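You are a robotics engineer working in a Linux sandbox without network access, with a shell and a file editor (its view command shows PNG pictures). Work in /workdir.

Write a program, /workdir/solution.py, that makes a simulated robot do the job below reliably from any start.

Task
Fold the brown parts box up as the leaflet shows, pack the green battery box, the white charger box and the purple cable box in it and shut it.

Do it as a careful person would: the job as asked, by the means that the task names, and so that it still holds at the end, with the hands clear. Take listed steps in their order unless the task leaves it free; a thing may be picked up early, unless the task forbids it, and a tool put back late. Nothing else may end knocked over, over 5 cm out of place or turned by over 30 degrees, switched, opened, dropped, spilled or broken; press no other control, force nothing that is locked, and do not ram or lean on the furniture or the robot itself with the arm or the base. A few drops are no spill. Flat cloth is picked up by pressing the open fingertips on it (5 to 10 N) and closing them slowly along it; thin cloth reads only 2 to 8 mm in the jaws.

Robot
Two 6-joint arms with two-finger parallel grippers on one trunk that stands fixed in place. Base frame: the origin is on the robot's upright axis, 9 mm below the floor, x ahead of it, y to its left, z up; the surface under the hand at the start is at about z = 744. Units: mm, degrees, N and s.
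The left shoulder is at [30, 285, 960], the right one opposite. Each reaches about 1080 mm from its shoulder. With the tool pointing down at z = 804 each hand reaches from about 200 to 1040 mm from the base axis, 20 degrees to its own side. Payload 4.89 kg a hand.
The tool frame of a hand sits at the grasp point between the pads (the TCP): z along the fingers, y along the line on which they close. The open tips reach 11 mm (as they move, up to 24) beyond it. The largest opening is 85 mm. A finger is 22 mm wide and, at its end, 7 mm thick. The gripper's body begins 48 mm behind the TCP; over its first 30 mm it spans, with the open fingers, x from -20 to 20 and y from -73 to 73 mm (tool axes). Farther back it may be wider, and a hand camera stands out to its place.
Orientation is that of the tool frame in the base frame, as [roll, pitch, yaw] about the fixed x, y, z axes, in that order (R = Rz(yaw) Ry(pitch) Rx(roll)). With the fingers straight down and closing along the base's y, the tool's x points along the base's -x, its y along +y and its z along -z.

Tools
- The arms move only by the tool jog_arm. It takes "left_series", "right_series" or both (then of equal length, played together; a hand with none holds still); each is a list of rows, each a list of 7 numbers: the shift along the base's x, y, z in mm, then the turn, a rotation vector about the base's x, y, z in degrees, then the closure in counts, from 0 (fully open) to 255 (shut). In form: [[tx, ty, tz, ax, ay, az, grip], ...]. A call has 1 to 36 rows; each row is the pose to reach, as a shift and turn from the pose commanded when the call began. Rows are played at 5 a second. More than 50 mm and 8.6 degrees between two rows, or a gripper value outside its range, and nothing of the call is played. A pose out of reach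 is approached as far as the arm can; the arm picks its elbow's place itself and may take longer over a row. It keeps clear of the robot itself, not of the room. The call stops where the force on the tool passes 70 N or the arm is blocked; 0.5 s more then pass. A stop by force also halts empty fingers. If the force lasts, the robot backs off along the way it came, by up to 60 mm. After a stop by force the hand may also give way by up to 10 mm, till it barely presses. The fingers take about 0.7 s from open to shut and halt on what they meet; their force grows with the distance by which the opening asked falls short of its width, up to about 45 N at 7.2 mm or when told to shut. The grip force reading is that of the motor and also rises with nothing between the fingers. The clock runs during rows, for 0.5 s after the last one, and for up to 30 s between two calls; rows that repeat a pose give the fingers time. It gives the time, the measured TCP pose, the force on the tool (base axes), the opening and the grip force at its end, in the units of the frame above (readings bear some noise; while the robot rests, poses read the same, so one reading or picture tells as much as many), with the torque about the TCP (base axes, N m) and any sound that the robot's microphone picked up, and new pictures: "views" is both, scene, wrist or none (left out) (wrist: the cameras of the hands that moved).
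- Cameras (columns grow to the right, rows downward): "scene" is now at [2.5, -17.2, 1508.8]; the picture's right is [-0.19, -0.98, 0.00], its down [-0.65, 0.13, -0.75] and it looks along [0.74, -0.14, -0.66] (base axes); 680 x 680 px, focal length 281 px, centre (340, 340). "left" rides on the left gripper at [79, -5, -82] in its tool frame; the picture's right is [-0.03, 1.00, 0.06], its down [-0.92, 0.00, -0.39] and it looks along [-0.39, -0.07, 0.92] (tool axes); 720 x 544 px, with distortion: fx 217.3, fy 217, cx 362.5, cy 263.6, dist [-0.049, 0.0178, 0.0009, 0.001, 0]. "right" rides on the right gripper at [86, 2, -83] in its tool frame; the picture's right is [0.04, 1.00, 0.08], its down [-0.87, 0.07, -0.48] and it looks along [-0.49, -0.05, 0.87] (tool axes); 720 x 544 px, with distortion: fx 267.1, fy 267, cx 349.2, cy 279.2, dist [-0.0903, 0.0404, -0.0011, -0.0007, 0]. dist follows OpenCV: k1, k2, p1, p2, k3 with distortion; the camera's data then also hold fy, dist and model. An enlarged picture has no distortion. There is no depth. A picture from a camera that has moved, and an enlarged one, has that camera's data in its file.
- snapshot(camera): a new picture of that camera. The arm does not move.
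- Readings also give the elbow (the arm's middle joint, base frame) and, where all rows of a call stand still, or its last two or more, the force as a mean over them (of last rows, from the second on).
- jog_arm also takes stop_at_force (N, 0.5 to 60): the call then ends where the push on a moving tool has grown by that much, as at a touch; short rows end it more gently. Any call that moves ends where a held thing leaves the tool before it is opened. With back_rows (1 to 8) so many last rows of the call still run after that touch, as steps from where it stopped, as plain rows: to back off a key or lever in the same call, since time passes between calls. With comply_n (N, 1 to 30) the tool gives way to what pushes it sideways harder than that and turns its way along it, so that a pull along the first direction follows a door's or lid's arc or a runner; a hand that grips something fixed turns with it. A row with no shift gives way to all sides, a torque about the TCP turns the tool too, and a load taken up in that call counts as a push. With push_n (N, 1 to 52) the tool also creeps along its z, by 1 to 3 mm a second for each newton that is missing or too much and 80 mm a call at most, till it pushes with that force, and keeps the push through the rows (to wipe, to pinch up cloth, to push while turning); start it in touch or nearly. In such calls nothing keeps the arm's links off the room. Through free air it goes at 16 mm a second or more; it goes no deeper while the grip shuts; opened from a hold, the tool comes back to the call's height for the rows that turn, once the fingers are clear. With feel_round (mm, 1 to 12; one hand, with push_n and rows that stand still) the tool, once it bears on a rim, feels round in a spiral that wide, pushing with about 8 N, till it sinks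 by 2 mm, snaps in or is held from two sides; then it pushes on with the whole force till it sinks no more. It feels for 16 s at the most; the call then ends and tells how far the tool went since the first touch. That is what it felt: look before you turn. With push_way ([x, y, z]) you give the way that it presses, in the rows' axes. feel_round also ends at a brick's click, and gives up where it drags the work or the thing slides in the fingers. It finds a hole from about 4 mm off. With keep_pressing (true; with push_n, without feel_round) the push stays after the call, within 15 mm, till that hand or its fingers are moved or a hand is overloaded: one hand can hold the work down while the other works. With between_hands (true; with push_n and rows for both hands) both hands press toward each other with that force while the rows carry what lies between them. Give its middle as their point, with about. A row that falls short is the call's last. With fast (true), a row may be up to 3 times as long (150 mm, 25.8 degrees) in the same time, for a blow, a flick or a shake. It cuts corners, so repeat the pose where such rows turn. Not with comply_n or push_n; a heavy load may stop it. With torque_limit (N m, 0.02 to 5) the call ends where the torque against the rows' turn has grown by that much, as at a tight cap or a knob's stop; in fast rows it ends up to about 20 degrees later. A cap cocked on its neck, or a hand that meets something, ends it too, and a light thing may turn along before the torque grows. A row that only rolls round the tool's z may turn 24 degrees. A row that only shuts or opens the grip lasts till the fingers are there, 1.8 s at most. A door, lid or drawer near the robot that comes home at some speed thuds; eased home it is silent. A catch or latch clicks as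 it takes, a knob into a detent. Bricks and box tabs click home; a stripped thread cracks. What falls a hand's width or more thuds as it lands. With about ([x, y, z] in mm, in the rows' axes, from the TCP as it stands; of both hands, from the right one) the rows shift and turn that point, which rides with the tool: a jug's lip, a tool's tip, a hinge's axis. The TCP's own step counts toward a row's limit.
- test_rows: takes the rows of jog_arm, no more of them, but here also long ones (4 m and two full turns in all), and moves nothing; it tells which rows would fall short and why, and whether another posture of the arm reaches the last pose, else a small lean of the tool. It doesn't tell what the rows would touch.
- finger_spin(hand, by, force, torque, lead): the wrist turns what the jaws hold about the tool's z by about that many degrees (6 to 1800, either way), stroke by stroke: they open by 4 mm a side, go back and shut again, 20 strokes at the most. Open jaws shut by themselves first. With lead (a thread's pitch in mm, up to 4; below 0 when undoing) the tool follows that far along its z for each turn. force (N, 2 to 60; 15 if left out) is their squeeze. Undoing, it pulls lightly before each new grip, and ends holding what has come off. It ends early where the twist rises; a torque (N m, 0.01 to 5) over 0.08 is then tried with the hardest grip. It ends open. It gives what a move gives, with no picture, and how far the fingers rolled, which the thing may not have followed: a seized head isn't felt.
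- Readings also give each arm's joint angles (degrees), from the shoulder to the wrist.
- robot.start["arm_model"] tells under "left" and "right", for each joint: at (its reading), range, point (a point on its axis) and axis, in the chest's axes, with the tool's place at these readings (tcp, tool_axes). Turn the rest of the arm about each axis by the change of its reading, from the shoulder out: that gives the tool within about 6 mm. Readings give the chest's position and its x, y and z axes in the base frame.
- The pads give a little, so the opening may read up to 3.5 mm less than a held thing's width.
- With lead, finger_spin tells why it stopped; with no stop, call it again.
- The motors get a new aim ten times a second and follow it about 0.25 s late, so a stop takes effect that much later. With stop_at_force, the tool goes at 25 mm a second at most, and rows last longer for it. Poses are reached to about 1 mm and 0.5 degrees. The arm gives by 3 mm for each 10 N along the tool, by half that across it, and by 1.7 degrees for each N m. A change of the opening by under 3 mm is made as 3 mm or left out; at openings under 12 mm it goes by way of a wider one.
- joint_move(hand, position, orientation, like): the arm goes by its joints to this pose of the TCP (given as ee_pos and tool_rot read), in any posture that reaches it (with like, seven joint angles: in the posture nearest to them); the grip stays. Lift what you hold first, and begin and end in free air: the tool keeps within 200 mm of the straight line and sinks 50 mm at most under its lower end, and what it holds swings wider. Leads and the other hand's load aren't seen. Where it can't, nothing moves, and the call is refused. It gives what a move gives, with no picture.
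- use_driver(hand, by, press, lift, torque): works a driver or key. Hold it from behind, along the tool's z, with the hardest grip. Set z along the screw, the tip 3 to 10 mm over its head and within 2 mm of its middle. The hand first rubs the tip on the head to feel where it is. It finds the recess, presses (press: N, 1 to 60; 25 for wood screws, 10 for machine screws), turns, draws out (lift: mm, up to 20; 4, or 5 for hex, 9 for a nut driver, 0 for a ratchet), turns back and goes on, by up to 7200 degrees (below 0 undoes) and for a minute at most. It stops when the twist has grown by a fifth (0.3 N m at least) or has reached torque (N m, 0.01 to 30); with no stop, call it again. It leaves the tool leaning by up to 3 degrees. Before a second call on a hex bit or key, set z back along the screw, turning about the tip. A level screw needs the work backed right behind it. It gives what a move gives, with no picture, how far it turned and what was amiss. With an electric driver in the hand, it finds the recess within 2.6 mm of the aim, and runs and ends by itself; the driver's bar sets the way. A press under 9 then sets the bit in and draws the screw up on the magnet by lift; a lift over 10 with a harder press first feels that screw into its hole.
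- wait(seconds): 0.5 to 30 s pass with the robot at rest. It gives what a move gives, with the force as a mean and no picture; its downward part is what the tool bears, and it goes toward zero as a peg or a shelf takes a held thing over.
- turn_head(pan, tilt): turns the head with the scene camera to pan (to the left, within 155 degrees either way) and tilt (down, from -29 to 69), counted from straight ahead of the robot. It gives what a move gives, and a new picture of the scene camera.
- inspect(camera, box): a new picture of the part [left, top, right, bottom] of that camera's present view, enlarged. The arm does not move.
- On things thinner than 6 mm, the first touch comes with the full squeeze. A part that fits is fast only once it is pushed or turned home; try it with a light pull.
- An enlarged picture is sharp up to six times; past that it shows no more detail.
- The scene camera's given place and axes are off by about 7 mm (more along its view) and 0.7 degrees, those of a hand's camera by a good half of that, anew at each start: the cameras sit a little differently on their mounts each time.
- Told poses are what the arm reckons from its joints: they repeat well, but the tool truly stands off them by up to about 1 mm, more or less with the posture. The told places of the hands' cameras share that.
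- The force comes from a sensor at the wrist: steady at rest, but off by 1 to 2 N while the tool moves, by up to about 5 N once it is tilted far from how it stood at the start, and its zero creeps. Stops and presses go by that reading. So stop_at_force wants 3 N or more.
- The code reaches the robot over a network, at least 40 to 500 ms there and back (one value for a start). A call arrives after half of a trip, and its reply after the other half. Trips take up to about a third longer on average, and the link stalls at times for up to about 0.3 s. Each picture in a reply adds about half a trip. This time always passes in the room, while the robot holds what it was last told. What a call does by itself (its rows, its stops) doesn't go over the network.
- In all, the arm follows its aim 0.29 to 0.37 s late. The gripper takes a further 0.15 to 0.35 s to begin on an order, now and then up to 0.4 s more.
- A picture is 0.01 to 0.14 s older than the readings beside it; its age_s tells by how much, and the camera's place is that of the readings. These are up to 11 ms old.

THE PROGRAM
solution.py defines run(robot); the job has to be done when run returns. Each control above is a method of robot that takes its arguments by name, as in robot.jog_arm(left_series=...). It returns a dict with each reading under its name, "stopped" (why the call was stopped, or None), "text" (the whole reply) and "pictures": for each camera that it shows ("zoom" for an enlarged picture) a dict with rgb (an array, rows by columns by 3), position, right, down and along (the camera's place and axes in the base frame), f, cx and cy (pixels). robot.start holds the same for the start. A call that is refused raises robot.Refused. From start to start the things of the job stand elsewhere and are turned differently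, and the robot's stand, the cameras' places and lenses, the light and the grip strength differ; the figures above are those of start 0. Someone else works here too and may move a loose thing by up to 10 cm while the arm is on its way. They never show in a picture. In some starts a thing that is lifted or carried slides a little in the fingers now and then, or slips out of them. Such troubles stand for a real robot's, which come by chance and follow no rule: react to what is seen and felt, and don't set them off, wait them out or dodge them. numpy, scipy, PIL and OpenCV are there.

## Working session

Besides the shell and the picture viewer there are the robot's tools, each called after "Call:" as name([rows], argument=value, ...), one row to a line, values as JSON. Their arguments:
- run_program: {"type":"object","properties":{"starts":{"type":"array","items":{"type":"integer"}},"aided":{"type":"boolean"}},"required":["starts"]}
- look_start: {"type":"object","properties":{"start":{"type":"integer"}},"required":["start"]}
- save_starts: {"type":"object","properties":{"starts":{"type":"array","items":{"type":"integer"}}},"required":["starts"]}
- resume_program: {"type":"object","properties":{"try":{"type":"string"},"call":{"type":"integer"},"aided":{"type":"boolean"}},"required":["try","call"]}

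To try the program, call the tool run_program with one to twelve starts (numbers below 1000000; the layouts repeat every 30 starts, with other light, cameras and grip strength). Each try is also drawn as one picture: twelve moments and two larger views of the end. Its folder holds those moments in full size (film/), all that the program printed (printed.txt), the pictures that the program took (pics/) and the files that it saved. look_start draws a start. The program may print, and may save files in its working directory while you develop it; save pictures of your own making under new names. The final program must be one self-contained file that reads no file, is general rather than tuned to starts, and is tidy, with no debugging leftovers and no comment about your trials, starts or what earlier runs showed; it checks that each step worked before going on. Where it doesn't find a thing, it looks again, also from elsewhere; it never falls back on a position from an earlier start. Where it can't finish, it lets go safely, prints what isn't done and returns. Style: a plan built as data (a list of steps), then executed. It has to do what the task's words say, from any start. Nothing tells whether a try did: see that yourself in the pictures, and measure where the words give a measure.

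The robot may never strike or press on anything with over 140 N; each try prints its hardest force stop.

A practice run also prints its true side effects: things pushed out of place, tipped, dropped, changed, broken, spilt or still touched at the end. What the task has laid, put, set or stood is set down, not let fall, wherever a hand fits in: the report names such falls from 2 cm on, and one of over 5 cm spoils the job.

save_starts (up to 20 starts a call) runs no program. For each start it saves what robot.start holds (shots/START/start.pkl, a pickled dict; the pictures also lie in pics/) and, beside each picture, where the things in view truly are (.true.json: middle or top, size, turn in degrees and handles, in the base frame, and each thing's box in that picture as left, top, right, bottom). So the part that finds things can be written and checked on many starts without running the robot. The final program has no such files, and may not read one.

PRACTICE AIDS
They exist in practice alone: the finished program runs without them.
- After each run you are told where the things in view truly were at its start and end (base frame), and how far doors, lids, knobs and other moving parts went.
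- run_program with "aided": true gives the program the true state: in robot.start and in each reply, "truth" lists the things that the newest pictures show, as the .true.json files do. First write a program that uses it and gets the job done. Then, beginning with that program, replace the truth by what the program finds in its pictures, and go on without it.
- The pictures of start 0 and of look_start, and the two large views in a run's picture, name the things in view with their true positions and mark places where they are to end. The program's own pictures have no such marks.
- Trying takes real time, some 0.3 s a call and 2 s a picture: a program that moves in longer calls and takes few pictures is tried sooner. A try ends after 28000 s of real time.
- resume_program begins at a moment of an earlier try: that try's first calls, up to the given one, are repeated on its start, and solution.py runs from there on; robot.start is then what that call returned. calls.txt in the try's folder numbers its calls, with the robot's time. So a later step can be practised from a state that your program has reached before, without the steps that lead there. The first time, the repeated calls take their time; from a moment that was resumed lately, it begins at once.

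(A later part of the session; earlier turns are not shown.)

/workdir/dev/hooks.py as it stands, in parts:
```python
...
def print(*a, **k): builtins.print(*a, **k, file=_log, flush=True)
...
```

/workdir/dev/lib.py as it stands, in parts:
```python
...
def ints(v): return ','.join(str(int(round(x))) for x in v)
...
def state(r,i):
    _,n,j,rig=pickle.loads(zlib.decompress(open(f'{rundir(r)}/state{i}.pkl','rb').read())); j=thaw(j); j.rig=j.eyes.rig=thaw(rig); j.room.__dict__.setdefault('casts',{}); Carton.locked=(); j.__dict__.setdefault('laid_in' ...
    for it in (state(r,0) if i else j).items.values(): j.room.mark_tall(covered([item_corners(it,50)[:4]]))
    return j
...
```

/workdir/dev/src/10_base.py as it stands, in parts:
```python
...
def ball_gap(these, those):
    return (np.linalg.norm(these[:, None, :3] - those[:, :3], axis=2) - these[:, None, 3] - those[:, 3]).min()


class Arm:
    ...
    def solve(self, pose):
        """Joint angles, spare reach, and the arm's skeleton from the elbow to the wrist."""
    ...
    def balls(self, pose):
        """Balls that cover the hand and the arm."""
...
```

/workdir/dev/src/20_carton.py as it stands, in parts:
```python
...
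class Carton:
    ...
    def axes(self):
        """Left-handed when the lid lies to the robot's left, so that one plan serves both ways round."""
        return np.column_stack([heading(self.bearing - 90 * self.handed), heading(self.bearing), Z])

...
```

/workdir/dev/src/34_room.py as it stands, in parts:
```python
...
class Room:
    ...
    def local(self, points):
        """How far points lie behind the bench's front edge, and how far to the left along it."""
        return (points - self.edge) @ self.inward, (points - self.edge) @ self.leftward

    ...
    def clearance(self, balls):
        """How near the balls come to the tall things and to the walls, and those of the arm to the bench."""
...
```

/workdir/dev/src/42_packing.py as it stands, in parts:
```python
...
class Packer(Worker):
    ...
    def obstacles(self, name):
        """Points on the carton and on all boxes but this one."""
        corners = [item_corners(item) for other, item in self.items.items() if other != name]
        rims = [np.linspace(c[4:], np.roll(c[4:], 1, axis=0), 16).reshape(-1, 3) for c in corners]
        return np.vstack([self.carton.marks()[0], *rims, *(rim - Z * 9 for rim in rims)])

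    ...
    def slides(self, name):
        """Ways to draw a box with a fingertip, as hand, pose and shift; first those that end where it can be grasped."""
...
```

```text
truly, at the start (base frame, mm): brown parts box middle [764.0, -187.0, 743.0], turned 158.0 degrees; green battery box middle [570.0, -600.0, 751.0], turned 152.0 degrees; brown parts box inside top [763.0, -189.0, 744.0], turned 158.0 degrees; white charger box middle [985.0, -471.0, 755.0], turned 129.0 degrees; purple cable box middle [812.0, 205.0, 750.0], turned 9.0 degrees; brown parts box right lid wing middle [575.0, -339.0, 743.0], turned to 0.0 degrees (shut 90.0, open 0.0); brown parts box right front ear middle [686.0, -41.0, 743.0], turned to -0.0 degrees (shut 90.0, open 0.0); brown parts box lid flap middle [648.0, -471.0, 743.0], turned to 0.0 degrees (shut 90.0, open 0.0); brown parts box right side middle [646.0, -140.0, 743.0], turned to 0.0 degrees (shut 90.0, open 0.0); brown parts box right back ear middle [607.0, -237.0, 743.0], turned to 0.0 degrees (shut 90.0, open 0.0); brown parts box lid middle [685.0, -380.0, 743.0], turned to 0.0 degrees (shut 90.0, open 0.0); brown parts box inner wall middle [825.0, -37.0, 743.0], turned to -0.0 degrees (shut 90.0, open 0.0); brown parts box wall top middle [814.0, -63.0, 743.0], turned to -0.0 degrees (shut 90.0, open 0.0); brown parts box front wall middle [804.0, -90.0, 743.0], turned to -0.0 degrees (shut 90.0, open 0.0); brown parts box back wall middle [724.0, -285.0, 743.0], turned to -0.0 degrees (shut 90.0, open 0.0)
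truly, at the end (base frame, mm): brown parts box wall top middle [737.0, 322.0, 795.0], turned to 90.3 degrees (shut 90.0, open 0.0); brown parts box front wall middle [738.0, 324.0, 769.0], turned to 89.5 degrees (shut 90.0, open 0.0); brown parts box inner wall middle [737.0, 319.0, 769.0], turned to 88.9 degrees (shut 90.0, open 0.0); brown parts box lid flap middle [737.0, 316.0, 767.0], turned to 85.5 degrees (shut 90.0, open 0.0); brown parts box right side middle [631.0, 252.0, 769.0], turned to 89.9 degrees (shut 90.0, open 0.0); brown parts box right lid wing middle [634.0, 249.0, 771.0], turned to 89.7 degrees (shut 90.0, open 0.0); brown parts box right back ear middle [653.0, 173.0, 769.0], turned to 89.5 degrees (shut 90.0, open 0.0); brown parts box lid middle [731.0, 239.0, 792.0], turned to 94.4 degrees (shut 90.0, open 0.0); brown parts box back wall middle [726.0, 164.0, 769.0], turned to 87.8 degrees (shut 90.0, open 0.0); brown parts box left side middle [833.0, 237.0, 769.0], turned to 89.5 degrees (shut 90.0, open 0.0)
truly, parts that move: brown parts box right lid wing turns from 90 (shut) to 0 (open) degrees: 0 at the start, 0 to 169.9 on the way, 89.7 at the end; brown parts box right front ear turns from 90 (shut) to 0 (open) degrees: -0 at the start, -19.1 to 140 on the way, 89.6 at the end; brown parts box lid flap turns from 90 (shut) to 0 (open) degrees: 0 at the start, 0 to 99.4 on the way, 85.5 at the end; brown parts box right side turns from 90 (shut) to 0 (open) degrees: 0 at the start, 0 to 146.7 on the way, 89.9 at the end; brown parts box right back ear turns from 90 (shut) to 0 (open) degrees: 0 at the start, -19 to 170.8 on the way, 89.5 at the end; brown parts box lid turns from 90 (shut) to 0 (open) degrees: 0 at the start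, -2 to 94.4 on the way, 94.4 at the end; brown parts box inner wall turns from 90 (shut) to 0 (open) degrees: -0 at the start, -0 to 105.5 on the way, 88.9 at the end; brown parts box wall top turns from 90 (shut) to 0 (open) degrees: -0 at the start, -0 to 115.3 on the way, 90.3 at the end

start 45: the program ran to its end; ended at 787 s after 380 calls; force stops 0; side effects: none; picture: runs/033_start45/film.png
truly, at the start (base frame, mm): brown parts box middle [828.0, -104.0, 744.0], turned 140.0 degrees; green battery box middle [800.0, -434.0, 752.0], turned -72.0 degrees; brown parts box inside top [827.0, -104.0, 745.0], turned 140.0 degrees; white charger box middle [724.0, -555.0, 754.0], turned 139.0 degrees; purple cable box middle [885.0, 198.0, 752.0], turned 80.0 degrees; brown parts box right side middle [731.0, -21.0, 744.0], turned to 0.0 degrees (shut 90.0, open 0.0); brown parts box right front ear middle [800.0, 60.0, 744.0], turned to -0.0 degrees (shut 90.0, open 0.0); brown parts box right back ear middle [663.0, -102.0, 744.0], turned to 0.0 degrees (shut 90.0, open 0.0); brown parts box right lid wing middle [601.0, -188.0, 744.0], turned to 0.0 degrees (shut 90.0, open 0.0); brown parts box front wall middle [896.0, -23.0, 744.0], turned to -0.0 degrees (shut 90.0, open 0.0); brown parts box back wall middle [759.0, -184.0, 744.0], turned to -0.0 degrees (shut 90.0, open 0.0); brown parts box wall top middle [915.0, -1.0, 744.0], turned to -0.0 degrees (shut 90.0, open 0.0); brown parts box lid flap middle [630.0, -337.0, 744.0], turned to 0.0 degrees (shut 90.0, open 0.0); brown parts box inner wall middle [933.0, 20.0, 744.0], turned to -0.0 degrees (shut 90.0, open 0.0); brown parts box lid middle [693.0, -262.0, 744.0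], turned to -0.0 degrees (shut 90.0, open 0.0); brown parts box left side middle [925.0, -186.0, 744.0], turned to 0.0 degrees (shut 90.0, open 0.0)
truly, at the end (base frame, mm): brown parts box wall top middle [762.0, 158.0, 796.0], turned to 88.6 degrees (shut 90.0, open 0.0); brown parts box front wall middle [762.0, 161.0, 770.0], turned to 89.5 degrees (shut 90.0, open 0.0); brown parts box inner wall middle [763.0, 155.0, 770.0], turned to 90.6 degrees (shut 90.0, open 0.0); brown parts box lid flap middle [763.0, 152.0, 772.0], turned to 86.8 degrees (shut 90.0, open 0.0); brown parts box right lid wing middle [672.0, 70.0, 774.0], turned to 89.2 degrees (shut 90.0, open 0.0); brown parts box right side middle [668.0, 72.0, 770.0], turned to 89.3 degrees (shut 90.0, open 0.0); brown parts box lid middle [770.0, 75.0, 795.0], turned to 93.1 degrees (shut 90.0, open 0.0); brown parts box right back ear middle [703.0, -3.0, 770.0], turned to 89.5 degrees (shut 90.0, open 0.0); brown parts box back wall middle [776.0, 1.0, 770.0], turned to 87.7 degrees (shut 90.0, open 0.0); brown parts box left side middle [870.0, 90.0, 770.0], turned to 89.3 degrees (shut 90.0, open 0.0)
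truly, parts that move: brown parts box right side turns from 90 (shut) to 0 (open) degrees: 0 at the start, 0 to 146.2 on the way, 89.3 at the end; brown parts box right front ear turns from 90 (shut) to 0 (open) degrees: -0 at the start, -18.3 to 140.2 on the way, 89.6 at the end; brown parts box right back ear turns from 90 (shut) to 0 (open) degrees: 0 at the start, -18.2 to 171.8 on the way, 89.5 at the end; brown parts box right lid wing turns from 90 (shut) to 0 (open) degrees: 0 at the start, 0 to 168.2 on the way, 89.2 at the end; brown parts box front wall turns from 90 (shut) to 0 (open) degrees: -0 at the start, -0 to 93.5 on the way, 89.5 at the end; brown parts box back wall turns from 90 (shut) to 0 (open) degrees: -0 at the start, -0.1 to 90.5 on the way, 87.7 at the end; brown parts box wall top turns from 90 (shut) to 0 (open) degrees: -0 at the start, -0 to 112.6 on the way, 88.6 at the end; brown parts box lid flap turns from 90 (shut) to 0 (open) degrees: 0 at the start, 0 to 101.1 on the way, 86.8 at the end

start 48: the program ran to its end; ended at 754 s after 381 calls; force stops 0; side effects: none; picture: runs/033_start48/film.png
truly, at the start (base frame, mm): brown parts box middle [767.0, -168.0, 730.0], turned 167.0 degrees; green battery box middle [673.0, 109.0, 737.0], turned -141.0 degrees; brown parts box inside top [766.0, -170.0, 731.0], turned 167.0 degrees; white charger box middle [888.0, -478.0, 742.0], turned 179.0 degrees; purple cable box middle [828.0, -593.0, 739.0], turned -44.0 degrees; brown parts box lid flap middle [699.0, -466.0, 730.0], turned to 0.0 degrees (shut 90.0, open 0.0); brown parts box right lid wing middle [605.0, -348.0, 730.0], turned to 0.0 degrees (shut 90.0, open 0.0); brown parts box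 lid middle [720.0, -371.0, 730.0], turned to 0.0 degrees (shut 90.0, open 0.0); brown parts box left lid wing middle [835.0, -401.0, 730.0], turned to 0.0 degrees (shut 90.0, open 0.0); brown parts box right back ear middle [620.0, -243.0, 730.0], turned to 0.0 degrees (shut 90.0, open 0.0); brown parts box back wall middle [743.0, -271.0, 730.0], turned to -0.0 degrees (shut 90.0, open 0.0); brown parts box right front ear middle [667.0, -36.0, 730.0], turned to -0.0 degrees (shut 90.0, open 0.0); brown parts box right side middle [643.0, -140.0, 730.0], turned to 0.0 degrees (shut 90.0, open 0.0); brown parts box left back ear middle [867.0, -299.0, 730.0], turned to 0.0 degrees (shut 90.0, open 0.0); brown parts box front wall middle [790.0, -65.0, 730.0], turned to -0.0 degrees (shut 90.0, open 0.0); brown parts box wall top middle [797.0, -38.0, 730.0], turned to -0.0 degrees (shut 90.0, open 0.0)
truly, at the end (base frame, mm): brown parts box wall top middle [721.0, 277.0, 783.0], turned to 89.5 degrees (shut 90.0, open 0.0); brown parts box front wall middle [721.0, 280.0, 757.0], turned to 89.5 degrees (shut 90.0, open 0.0); brown parts box inner wall middle [721.0, 275.0, 757.0], turned to 89.7 degrees (shut 90.0, open 0.0); brown parts box lid flap middle [721.0, 271.0, 756.0], turned to 85.9 degrees (shut 90.0, open 0.0); brown parts box right side middle [621.0, 198.0, 757.0], turned to 89.5 degrees (shut 90.0, open 0.0); brown parts box right lid wing middle [624.0, 196.0, 760.0], turned to 89.9 degrees (shut 90.0, open 0.0); brown parts box lid middle [722.0, 194.0, 780.0], turned to 94.0 degrees (shut 90.0, open 0.0); brown parts box right back ear middle [650.0, 121.0, 756.0], turned to 89.6 degrees (shut 90.0, open 0.0); brown parts box back wall middle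 [723.0, 119.0, 757.0], turned to 87.8 degrees (shut 90.0, open 0.0); brown parts box left side middle [823.0, 201.0, 757.0], turned to 89.5 degrees (shut 90.0, open 0.0)
truly, parts that move: brown parts box lid flap turns from 90 (shut) to 0 (open) degrees: 0 at the start, 0 to 100.1 on the way, 85.9 at the end; brown parts box right lid wing turns from 90 (shut) to 0 (open) degrees: 0 at the start, 0 to 167.5 on the way, 89.9 at the end; brown parts box lid turns from 90 (shut) to 0 (open) degrees: 0 at the start, -1.9 to 94 on the way, 94 at the end; brown parts box left lid wing turns from 90 (shut) to 0 (open) degrees: 0 at the start, 0 to 169.3 on the way, 93 at the end; brown parts box right back ear turns from 90 (shut) to 0 (open) degrees: 0 at the start, -18.4 to 170.1 on the way, 89.6 at the end; brown parts box back wall turns from 90 (shut) to 0 (open) degrees: -0 at the start, -0.1 to 90.5 on the way, 87.8 at the end; brown parts box right front ear turns from 90 (shut) to 0 (open) degrees: -0 at the start, -18.4 to 142.1 on the way, 89.6 at the end; brown parts box right side turns from 90 (shut) to 0 (open) degrees: 0 at the start, 0 to 146.4 on the way, 89.5 at the end

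start 49: the program ran to its end; ended at 730 s after 373 calls; force stops 0; side effects: none; picture: runs/033_start49/film.png
truly, at the start (base frame, mm): brown parts box middle [754.0, 64.0, 736.0], turned 175.0 degrees; green battery box middle [752.0, 442.0, 743.0], turned -56.0 degrees; brown parts box inside top [754.0, 63.0, 737.0], turned 175.0 degrees; white charger box middle [1003.0, -277.0, 746.0], turned -103.0 degrees; purple cable box middle [711.0, -358.0, 744.0], turned -168.0 degrees; brown parts box lid flap middle [728.0, -241.0, 736.0], turned to 0.0 degrees (shut 90.0, open 0.0); brown parts box right front ear middle [637.0, 181.0, 736.0], turned to -0.0 degrees (shut 90.0, open 0.0); brown parts box right lid wing middle [619.0, -137.0, 736.0], turned to 0.0 degrees (shut 90.0, open 0.0); brown parts box lid middle [736.0, -143.0, 736.0], turned to 0.0 degrees (shut 90.0, open 0.0); brown parts box inner wall middle [768.0, 225.0, 736.0], turned to -0.0 degrees (shut 90.0, open 0.0); brown parts box wall top middle [765.0, 197.0, 736.0], turned to -0.0 degrees (shut 90.0, open 0.0); brown parts box left lid wing middle [854.0, -157.0, 736.0], turned to 0.0 degrees (shut 90.0, open 0.0); brown parts box right side middle [627.0, 75.0, 736.0], turned to -0.0 degrees (shut 90.0, open 0.0); brown parts box front wall middle [763.0, 169.0, 736.0], turned to -0.0 degrees (shut 90.0, open 0.0); brown parts box back wall middle [745.0, -42.0, 736.0], turned to -0.0 degrees (shut 90.0, open 0.0); brown parts box right back ear middle [619.0, -30.0, 736.0], turned to 0.0 degrees (shut 90.0, open 0.0)
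truly, at the end (base frame, mm): brown parts box wall top middle [729.0, 235.0, 788.0], turned to 88.9 degrees (shut 90.0, open 0.0); brown parts box front wall middle [728.0, 238.0, 762.0], turned to 89.5 degrees (shut 90.0, open 0.0); brown parts box inner wall middle [729.0, 232.0, 763.0], turned to 90.3 degrees (shut 90.0, open 0.0); brown parts box lid flap middle [729.0, 229.0, 763.0], turned to 86.4 degrees (shut 90.0, open 0.0); brown parts box right side middle [634.0, 149.0, 762.0], turned to 89.4 degrees (shut 90.0, open 0.0); brown parts box right lid wing middle [638.0, 147.0, 766.0], turned to 89.9 degrees (shut 90.0, open 0.0); brown parts box right back ear middle [669.0, 74.0, 762.0], turned to 89.5 degrees (shut 90.0, open 0.0); brown parts box lid middle [736.0, 152.0, 787.0], turned to 93.5 degrees (shut 90.0, open 0.0); brown parts box back wall middle [742.0, 78.0, 762.0], turned to 87.8 degrees (shut 90.0, open 0.0); brown parts box left side middle [836.0, 167.0, 762.0], turned to 89.4 degrees (shut 90.0, open 0.0)
truly, parts that move: brown parts box lid flap turns from 90 (shut) to 0 (open) degrees: 0 at the start, 0 to 97.7 on the way, 86.4 at the end; brown parts box right front ear turns from 90 (shut) to 0 (open) degrees: -0 at the start, -19.6 to 140 on the way, 89.6 at the end; brown parts box right lid wing turns from 90 (shut) to 0 (open) degrees: 0 at the start, 0 to 166.1 on the way, 89.9 at the end; brown parts box lid turns from 90 (shut) to 0 (open) degrees: 0 at the start, -1.9 to 93.5 on the way, 93.5 at the end; brown parts box inner wall turns from 90 (shut) to 0 (open) degrees: -0 at the start, -0 to 106.3 on the way, 90.3 at the end; brown parts box wall top turns from 90 (shut) to 0 (open) degrees: -0 at the start, -0 to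 112 on the way, 88.9 at the end; brown parts box left lid wing turns from 90 (shut) to 0 (open) degrees: 0 at the start, 0 to 169.7 on the way, 93.1 at the end; brown parts box right side turns from 90 (shut) to 0 (open) degrees: -0 at the start, -0 to 147 on the way, 89.4 at the end

start 51: the program ran to its end; ended at 700 s after 385 calls; force stops 0; side effects: none; picture: runs/033_start51/film.png
truly, at the start (base frame, mm): brown parts box middle [796.0, -224.0, 741.0], turned -5.0 degrees; green battery box middle [790.0, 266.0, 749.0], turned -118.0 degrees; brown parts box inside top [796.0, -222.0, 742.0], turned -5.0 degrees; white charger box middle [941.0, -529.0, 753.0], turned -139.0 degrees; purple cable box middle [796.0, -537.0, 749.0], turned -16.0 degrees; brown parts box left lid wing middle [698.0, -2.0, 741.0], turned to 0.0 degrees (shut 90.0, open 0.0); brown parts box left back ear middle [679.0, -107.0, 741.0], turned to 0.0 degrees (shut 90.0, open 0.0); alcohol spray bottle middle [690.0, -696.0, 844.0], turned -160.0 degrees; brown parts box left side middle [669.0, -212.0, 741.0], turned to 0.0 degrees (shut 90.0, open 0.0); brown parts box left front ear middle [660.0, -318.0, 741.0], turned to -0.0 degrees (shut 90.0, open 0.0); brown parts box lid middle [815.0, -17.0, 741.0], turned to 0.0 degrees (shut 90.0, open 0.0); brown parts box lid flap middle [824.0, 81.0, 741.0], turned to 0.0 degrees (shut 90.0, open 0.0); brown parts box back wall middle [805.0, -118.0, 741.0], turned to -0.0 degrees (shut 90.0, open 0.0); brown parts box inner wall middle [781.0, -385.0, 741.0], turned to -0.0 degrees (shut 90.0, open 0.0); brown parts box wall top middle [783.0, -357.0, 741.0], turned to -0.0 degrees (shut 90.0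, open 0.0); brown parts box front wall middle [786.0, -329.0, 741.0], turned to -0.0 degrees (shut 90.0, open 0.0)
truly, at the end (base frame, mm): brown parts box wall top middle [729.0, -262.0, 793.0], turned to 88.8 degrees (shut 90.0, open 0.0); brown parts box front wall middle [728.0, -264.0, 767.0], turned to 89.5 degrees (shut 90.0, open 0.0); brown parts box inner wall middle [729.0, -259.0, 768.0], turned to 90.4 degrees (shut 90.0, open 0.0); brown parts box lid flap middle [730.0, -256.0, 769.0], turned to 86.8 degrees (shut 90.0, open 0.0); brown parts box left back ear middle [677.0, -98.0, 767.0], turned to 89.5 degrees (shut 90.0, open 0.0); brown parts box left lid wing middle [643.0, -170.0, 771.0], turned to 90.2 degrees (shut 90.0, open 0.0); brown parts box left side middle [639.0, -171.0, 767.0], turned to 89.3 degrees (shut 90.0, open 0.0); alcohol spray bottle middle [690.0, -696.0, 844.0], turned -160.0 degrees; brown parts box lid middle [740.0, -180.0, 792.0], turned to 93.1 degrees (shut 90.0, open 0.0); brown parts box back wall middle [750.0, -105.0, 767.0], turned to 87.7 degrees (shut 90.0, open 0.0); brown parts box right lid wing middle [835.0, -196.0, 772.0], turned to 93.1 degrees (shut 90.0, open 0.0); brown parts box right side middle [840.0, -199.0, 767.0], turned to 89.3 degrees (shut 90.0, open 0.0)
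truly, parts that move: brown parts box left lid wing turns from 90 (shut) to 0 (open) degrees: 0 at the start, 0 to 166.8 on the way, 90.2 at the end; brown parts box left back ear turns from 90 (shut) to 0 (open) degrees: 0 at the start, -22.9 to 170.6 on the way, 89.5 at the end; brown parts box left side turns from 90 (shut) to 0 (open) degrees: 0 at the start, 0 to 148.2 on the way, 89.3 at the end; brown parts box left front ear turns from 90 (shut) to 0 (open) degrees: -0 at the start, -22.9 to 138.7 on the way, 89.6 at the end; brown parts box lid turns from 90 (shut) to 0 (open) degrees: 0 at the start, -1.9 to 93.1 on the way, 93.1 at the end; brown parts box lid flap turns from 90 (shut) to 0 (open) degrees: 0 at the start, 0 to 98.9 on the way, 86.8 at the end; brown parts box back wall turns from 90 (shut) to 0 (open) degrees: -0 at the start, -0.1 to 90.5 on the way, 87.7 at the end; brown parts box inner wall turns from 90 (shut) to 0 (open) degrees: -0 at the start, -0 to 95.3 on the way, 90.4 at the end

start 52: the program ran to its end; ended at 662 s after 359 calls; force stops 0; side effects: none; picture: runs/033_start52/film.png
truly, at the start (base frame, mm): brown parts box middle [739.0, 2.0, 743.0], turned 180.0 degrees; green battery box middle [701.0, -423.0, 751.0], turned 22.0 degrees; brown parts box inside top [739.0, 1.0, 744.0], turned 180.0 degrees; white charger box middle [837.0, 376.0, 754.0], turned 25.0 degrees; purple cable box middle [838.0, -507.0, 751.0], turned -150.0 degrees; brown parts box right front ear middle [612.0, 108.0, 743.0], turned to -0.0 degrees (shut 90.0, open 0.0); brown parts box inner wall middle [739.0, 164.0, 743.0], turned to -0.0 degrees (shut 90.0, open 0.0); brown parts box wall top middle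 [739.0, 136.0, 743.0], turned to -0.0 degrees (shut 90.0, open 0.0); brown parts box front wall middle [739.0, 107.0, 743.0], turned to -0.0 degrees (shut 90.0, open 0.0); brown parts box lid flap middle [739.0, -304.0, 743.0], turned to 0.0 degrees (shut 90.0, open 0.0); brown parts box right lid wing middle [621.0, -210.0, 743.0], turned to 0.0 degrees (shut 90.0, open 0.0); brown parts box right side middle [612.0, 2.0, 743.0], turned to -0.0 degrees (shut 90.0, open 0.0); brown parts box lid middle [739.0, -206.0, 743.0], turned to 0.0 degrees (shut 90.0, open 0.0); brown parts box right back ear middle [612.0, -103.0, 743.0], turned to 0.0 degrees (shut 90.0, open 0.0); brown parts box left front ear middle [866.0, 108.0, 743.0], turned to -0.0 degrees (shut 90.0, open 0.0); brown parts box back wall middle [739.0, -104.0, 743.0], turned to -0.0 degrees (shut 90.0, open 0.0)
truly, at the end (base frame, mm): brown parts box wall top middle [721.0, 206.0, 795.0], turned to 89.2 degrees (shut 90.0, open 0.0); brown parts box front wall middle [721.0, 209.0, 769.0], turned to 89.5 degrees (shut 90.0, open 0.0); brown parts box inner wall middle [722.0, 204.0, 769.0], turned to 90.0 degrees (shut 90.0, open 0.0); brown parts box lid flap middle [722.0, 200.0, 770.0], turned to 86.5 degrees (shut 90.0, open 0.0); brown parts box right side middle [626.0, 122.0, 769.0], turned to 89.4 degrees (shut 90.0, open 0.0); brown parts box right lid wing middle [629.0, 120.0, 773.0], turned to 89.2 degrees (shut 90.0, open 0.0); brown parts box right back ear middle [659.0, 47.0, 769.0], turned to 89.5 degrees (shut 90.0, open 0.0); brown parts box lid middle [727.0, 124.0, 793.0], turned to 93.3 degrees (shut 90.0, open 0.0); brown parts box back wall middle [732.0, 49.0, 769.0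], turned to 87.8 degrees (shut 90.0, open 0.0); brown parts box left side middle [828.0, 136.0, 769.0], turned to 89.4 degrees (shut 90.0, open 0.0)
truly, parts that move: brown parts box right front ear turns from 90 (shut) to 0 (open) degrees: -0 at the start, -18.7 to 139.9 on the way, 89.6 at the end; brown parts box inner wall turns from 90 (shut) to 0 (open) degrees: -0 at the start, -0 to 93.7 on the way, 90 at the end; brown parts box wall top turns from 90 (shut) to 0 (open) degrees: -0 at the start, -0 to 112.6 on the way, 89.2 at the end; brown parts box front wall turns from 90 (shut) to 0 (open) degrees: -0 at the start, -0 to 94.6 on the way, 89.5 at the end; brown parts box lid flap turns from 90 (shut) to 0 (open) degrees: 0 at the start, 0 to 98.8 on the way, 86.5 at the end; brown parts box right lid wing turns from 90 (shut) to 0 (open) degrees: 0 at the start, 0 to 163.7 on the way, 89.2 at the end; brown parts box right side turns from 90 (shut) to 0 (open) degrees: -0 at the start, -0 to 146.6 on the way, 89.4 at the end; brown parts box lid turns from 90 (shut) to 0 (open) degrees: 0 at the start, -2 to 93.3 on the way, 93.3 at the end

start 54: the program ran to its end; ended at 686 s after 399 calls; force stops 0; side effects: none; picture: runs/033_start54/film.png
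truly, at the start (base frame, mm): brown parts box middle [780.0, 13.0, 745.0], turned -168.0 degrees; green battery box middle [775.0, 268.0, 753.0], turned 36.0 degrees; brown parts box inside top [781.0, 12.0, 746.0], turned -168.0 degrees; white charger box middle [875.0, -355.0, 756.0], turned -45.0 degrees; purple cable box middle [869.0, -448.0, 753.0], turned -76.0 degrees; brown parts box right front ear middle [634.0, 91.0, 745.0], turned to -0.0 degrees (shut 90.0, open 0.0); brown parts box inner wall middle [746.0, 172.0, 745.0], turned to -0.0 degrees (shut 90.0, open 0.0); brown parts box wall top middle [752.0, 144.0, 745.0], turned to -0.0 degrees (shut 90.0, open 0.0); brown parts box front wall middle [758.0, 117.0, 745.0], turned to -0.0 degrees (shut 90.0, open 0.0); brown parts box right side middle [656.0, -13.0, 745.0], turned to 0.0 degrees (shut 90.0, open 0.0); brown parts box right lid wing middle [709.0, -218.0, 745.0], turned to 0.0 degrees (shut 90.0, open 0.0); brown parts box left front ear middle [882.0, 144.0, 745.0], turned to -0.0 degrees (shut 90.0, open 0.0); brown parts box right back ear middle [678.0, -116.0, 745.0], turned to 0.0 degrees (shut 90.0, open 0.0); brown parts box lid flap middle [844.0, -286.0, 745.0], turned to 0.0 degrees (shut 90.0, open 0.0); brown parts box lid middle [824.0, -190.0, 745.0], turned to 0.0 degrees (shut 90.0, open 0.0); brown parts box left side middle [905.0, 40.0, 745.0], turned to 0.0 degrees (shut 90.0, open 0.0)
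truly, at the end (base frame, mm): brown parts box wall top middle [721.0, 197.0, 797.0], turned to 89.0 degrees (shut 90.0, open 0.0); brown parts box front wall middle [721.0, 200.0, 772.0], turned to 89.5 degrees (shut 90.0, open 0.0); brown parts box inner wall middle [721.0, 195.0, 772.0], turned to 90.2 degrees (shut 90.0, open 0.0); brown parts box lid flap middle [721.0, 191.0, 773.0], turned to 86.7 degrees (shut 90.0, open 0.0); brown parts box right lid wing middle [628.0, 113.0, 776.0], turned to 90.0 degrees (shut 90.0, open 0.0); brown parts box right side middle [624.0, 115.0, 771.0], turned to 89.3 degrees (shut 90.0, open 0.0); brown parts box right back ear middle [656.0, 39.0, 771.0], turned to 89.5 degrees (shut 90.0, open 0.0); brown parts box lid middle [725.0, 114.0, 796.0], turned to 93.2 degrees (shut 90.0, open 0.0); brown parts box back wall middle [729.0, 39.0, 771.0], turned to 87.8 degrees (shut 90.0, open 0.0); brown parts box left side middle [826.0, 125.0, 771.0], turned to 89.3 degrees (shut 90.0, open 0.0)
truly, parts that move: brown parts box right front ear turns from 90 (shut) to 0 (open) degrees: -0 at the start, -20.4 to 140.3 on the way, 89.6 at the end; brown parts box inner wall turns from 90 (shut) to 0 (open) degrees: -0 at the start, -0 to 106.3 on the way, 90.2 at the end; brown parts box wall top turns from 90 (shut) to 0 (open) degrees: -0 at the start, -0 to 114.5 on the way, 89 at the end; brown parts box front wall turns from 90 (shut) to 0 (open) degrees: -0 at the start, -0 to 95.4 on the way, 89.5 at the end; brown parts box right side turns from 90 (shut) to 0 (open) degrees: 0 at the start, 0 to 147.2 on the way, 89.3 at the end; brown parts box right lid wing turns from 90 (shut) to 0 (open) degrees: 0 at the start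, 0 to 168.6 on the way, 90 at the end; brown parts box left front ear turns from 90 (shut) to 0 (open) degrees: -0 at the start, -24.6 to 138.1 on the way, 89.6 at the end; brown parts box right back ear turns from 90 (shut) to 0 (open) degrees: 0 at the start, -20.3 to 171.1 on the way, 89.5 at the end

start 59: the program ran to its end; ended at 774 s after 386 calls; force stops 0; side effects: none; picture: runs/033_start59/film.png
truly, at the start (base frame, mm): brown parts box middle [795.0, 21.0, 728.0], turned 176.0 degrees; green battery box middle [695.0, -421.0, 736.0], turned -173.0 degrees; brown parts box inside top [795.0, 19.0, 729.0], turned 176.0 degrees; white charger box middle [815.0, -336.0, 739.0], turned -85.0 degrees; purple cable box middle [886.0, 243.0, 736.0], turned 106.0 degrees; brown parts box right front ear middle [676.0, 135.0, 728.0], turned to -0.0 degrees (shut 90.0, open 0.0); brown parts box right side middle [668.0, 29.0, 728.0], turned to 0.0 degrees (shut 90.0, open 0.0); brown parts box inner wall middle [806.0, 182.0, 728.0], turned to -0.0 degrees (shut 90.0, open 0.0); brown parts box wall top middle [804.0, 154.0, 728.0], turned to -0.0 degrees (shut 90.0, open 0.0); brown parts box front wall middle [802.0, 126.0, 728.0], turned to -0.0 degrees (shut 90.0, open 0.0); brown parts box lid flap middle [775.0, -285.0, 728.0], turned to 0.0 degrees (shut 90.0, open 0.0); brown parts box right back ear middle [662.0, -76.0, 728.0], turned to 0.0 degrees (shut 90.0, open 0.0); brown parts box right lid wing middle [664.0, -183.0, 728.0], turned to 0.0 degrees (shut 90.0, open 0.0); brown parts box lid middle [782.0, -187.0, 728.0], turned to 0.0 degrees (shut 90.0, open 0.0); brown parts box left front ear middle [929.0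, 119.0, 728.0], turned to -0.0 degrees (shut 90.0, open 0.0); brown parts box back wall middle [788.0, -85.0, 728.0], turned to -0.0 degrees (shut 90.0, open 0.0)
truly, at the end (base frame, mm): brown parts box middle [714.0, 151.0, 728.0], turned -174.0 degrees; brown parts box wall top middle [705.0, 229.0, 780.0], turned to 89.3 degrees (shut 90.0, open 0.0); brown parts box front wall middle [705.0, 231.0, 754.0], turned to 89.5 degrees (shut 90.0, open 0.0); brown parts box inner wall middle [706.0, 226.0, 755.0], turned to 89.9 degrees (shut 90.0, open 0.0); brown parts box lid flap middle [706.0, 222.0, 756.0], turned to 86.8 degrees (shut 90.0, open 0.0); brown parts box right lid wing middle [617.0, 139.0, 759.0], turned to 89.7 degrees (shut 90.0, open 0.0); brown parts box right side middle [613.0, 140.0, 754.0], turned to 89.3 degrees (shut 90.0, open 0.0); brown parts box right back ear middle [649.0, 66.0, 754.0], turned to 89.5 degrees (shut 90.0, open 0.0); brown parts box lid middle [714.0, 146.0, 779.0], turned to 93.1 degrees (shut 90.0, open 0.0); brown parts box back wall middle [722.0, 71.0, 754.0], turned to 87.7 degrees (shut 90.0, open 0.0); brown parts box left side middle [814.0, 162.0, 754.0], turned to 89.3 degrees (shut 90.0, open 0.0); alcohol spray bottle middle [915.0, 495.0, 831.0], turned -123.0 degrees
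truly, parts that move: brown parts box right front ear turns from 90 (shut) to 0 (open) degrees: -0 at the start, -19.5 to 139.3 on the way, 89.6 at the end; brown parts box right side turns from 90 (shut) to 0 (open) degrees: 0 at the start, 0 to 146.9 on the way, 89.3 at the end; brown parts box inner wall turns from 90 (shut) to 0 (open) degrees: -0 at the start, -0 to 97.2 on the way, 89.9 at the end; brown parts box wall top turns from 90 (shut) to 0 (open) degrees: -0 at the start, -0 to 113.4 on the way, 89.3 at the end; brown parts box front wall turns from 90 (shut) to 0 (open) degrees: -0 at the start, -0 to 93.2 on the way, 89.5 at the end; brown parts box lid flap turns from 90 (shut) to 0 (open) degrees: 0 at the start, 0 to 102 on the way, 86.8 at the end; brown parts box right back ear turns from 90 (shut) to 0 (open) degrees: 0 at the start, -19.5 to 169.6 on the way, 89.5 at the end; brown parts box right lid wing turns from 90 (shut) to 0 (open) degrees: 0 at the start, 0 to 168.5 on the way, 89.7 at the end
```

```bash
cd /workdir; for d in runs/033_*; do echo "== $(basename $d)"; grep -v "^\[\|  look\|heard click\|  pick.*\(1[0-9]\|2[0-9]\)\.[0-9]N" $d/log.txt | cut -c1-130 | uniq | head -14; done; python3 dev/dry.py 3 033_start92
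```

```text
== 033_start45
The carton is folded, packed and shut.
== 033_start48
   STOP 182 stopped in row 3 (left hand): the held thing left the tool; the commanded pose i
   STOP 202 stopped in row 11 (left hand): the force on the tool changed by as much as was a
The carton is folded, packed and shut.
== 033_start49
  item 19 green  err -2,-2,-1,-7,-6
  item 19 white  NONE
  item 62 green  err -1,-3,-1,-7,-6
   STOP 189 stopped in row 11 (left hand): the force on the tool changed by as much as was a
  item 285 green  err -1,-1,0,-3,0
The carton is folded, packed and shut.
== 033_start51
  item 19 green  err -7,6,-1,-20,-1
  item 55 green  err -7,6,0,-20,-1
   STOP 163 stopped in row 3 (right hand): the held thing left the tool; the commanded pose 
The carton is folded, packed and shut.
== 033_start52
   STOP 149 stopped in row 3 (left hand): the held thing left the tool; the commanded pose i
The carton is folded, packed and shut.
== 033_start54
  item 19 purple NONE
  item 19 white  err -4,5,22,3,-6
  pick 31 green  left 0 0 w51.6 ask49.1 got52.1 5.1N
  item 79 purple NONE
  item 79 white  err -3,5,21,2,-6
   STOP 195 stopped in row 3 (left hand): the held thing left the tool; the commanded pose i
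  pick 314 green  left 0 0 w52.0 ask49.5 got52.1 3.8N
The carton is folded, packed and shut.
== 033_start59
  item 19 white  err 3,-3,-12,0,0
  pick 44 purple left 180 0 w35.7 ask33.2 got35.6 4.9N
   STOP 190 stopped in row 3 (left hand): the held thing left the tool; the commanded pose i
The carton is folded, packed and shut.
== 033_start60
   STOP 201 stopped in row 3 (left hand): the held thing left the tool; the commanded pose i
pack the white charger box: the jaws did not meet the white charger box
  item 358 white  moved -12,-98
  item 360 white  err 2,1,1,3,-8
   STOP 384 stopped in row 2 (right hand): the held thing left the tool; the commanded pose 
  pick 386 purple right 180 0 w36.2 ask30.6 got33.3 9.8N
The carton is folded, packed and shut.
== 033_start68
  item 19 white  err 1,-2,-3,0,-8
  pick 296 white  right 0 0 w43.6 ask41.1 got43.7 7.7N
The carton is folded, packed and shut.
== 033_start70
  item 19 white  NONE
  item 81 white  NONE
   STOP 214 stopped in row 11 (left hand): the force on the tool changed by as much as was a
   STOP 306 stopped in row 22 (right hand): the held thing left the tool; the commanded pose
pack the green battery box: it slipped out of the fingers
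  item 321 white  NONE
   STOP 372 stopped in row 24 (right hand): the held thing left the tool; the commanded pose
pack the purple cable box: it slipped out of the fingers
  item 387 purple NONE
  item 387 white  NONE
  item 392 white  err -1,9,2,1,-10
  item 392 white  moved 12,7
The carton is folded, packed and shut.
== 033_start92
  item 19 green  NONE
  pick 31 purple left 0 0 w36.5 ask34.0 got36.4 6.5N
  item 80 green  NONE
  slide 300 green 
   NOTE 303 the right forearm leant on something, up to 74 N 
pack the green battery box: a move of the right hand fell short: stopped in row 10 (right hand): the arm was blocked (forearm on s
  slide 314 green 
   NOTE 317 the right forearm leant on something, up to 70 N 
   NOTE 318 the right forearm leant on something, up to 70 N 
  item 323 green  NONE
  slide 333 green 
   NOTE 336 the right forearm leant on something, up to 71 N 
pack the green battery box: a move of the right hand fell short: stopped in row 10 (right hand): the arm was blocked (forearm on s
  slide 347 green 

 033_start92  spot 686,148 p Sg Sg [22] B slack 3
```

```bash
cd /workdir; tail -12 runs/033_start92/log.txt | cut -c1-150; cat > /tmp/a.py <<'E'
exec(open('/workdir/dev/lib.py').read())
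j=state('033_start92',20); n='green battery box'; it=j.items[n]; R=j.room; print(j.items)
hand,pose,shift=next(j.slides(n)); arm=j.rig.arms[hand]; J_,sp,sk=arm.solve(pose); print(ints(J_),pose.axes[:,2],[ints([*R.local(q),q[2]-R.top]) for q in sk], 'white',R.local(j.items['white charger box'].at))
b=arm.balls(pose); P=j.obstacles(n); P=P[P[:,2]>R.top+3]; print('bench',(b[14:,2]-b[14:,3]).min()-R.top,'things',ball_gap(b,np.c_[P,0*P[:,0]]),'room',R.clearance(b))
print(arm.upper,arm.fore,arm.offset,arm.knuckle,arm.length)
E
python3 /tmp/a.py
```

```text
pack the green battery box: a move of the right hand fell short: stopped in row 10 (right hand): the arm was blocked (forearm on something outside); t
  slide 314 green 
   NOTE 317 the right forearm leant on something, up to 70 N 
   NOTE 318 the right forearm leant on something, up to 70 N 
  item 323 green  NONE
  slide 333 green 
   NOTE 336 the right forearm leant on something, up to 71 N 
pack the green battery box: a move of the right hand fell short: stopped in row 10 (right hand): the arm was blocked (forearm on something outside); t
  slide 347 green 
   NOTE 350 the right forearm leant on something, up to 71 N 
pack the green battery box: a move of the right hand fell short: stopped in row 10 (right hand): the arm was blocked (forearm on something outside); t
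Not done: pack the green battery box; pack the white charger box; pack the purple cable box; see that all three lie in the carton; shut the lid with i
{'green battery box': Item(at=array([1076.7, -462.1,  741.4]), bearing=np.float64(39.96695644370252), size=array([99.2, 42.9, 17. ])), 'purple cable box': Item(at=array([938.3, 333.3, 741.4]), bearing=np.float64(1.4675221665330107), size=array([84.7, 32.7, 18. ])), 'white charger box': Item(at=array([ 833.2, -313.8,  741.4]), bearing=np.float64(93.88188234945488), size=array([48.2, 43.2, 24. ]))}
-7,81,44,187,101,161 [ 0.8 -0.3 -0.5] ['-196,-399,284', '120,-460,61', '146,-329,61', '191,-338,149'] white (np.float64(170.4828571317223), np.float64(-265.372126049467))
bench 12.754424266716796 things 7.005129503114205 room 4.36279296875
425.0212245752441 391.9787493839932 133.9870561345394 99.93138236414691 242.06322132946585
```

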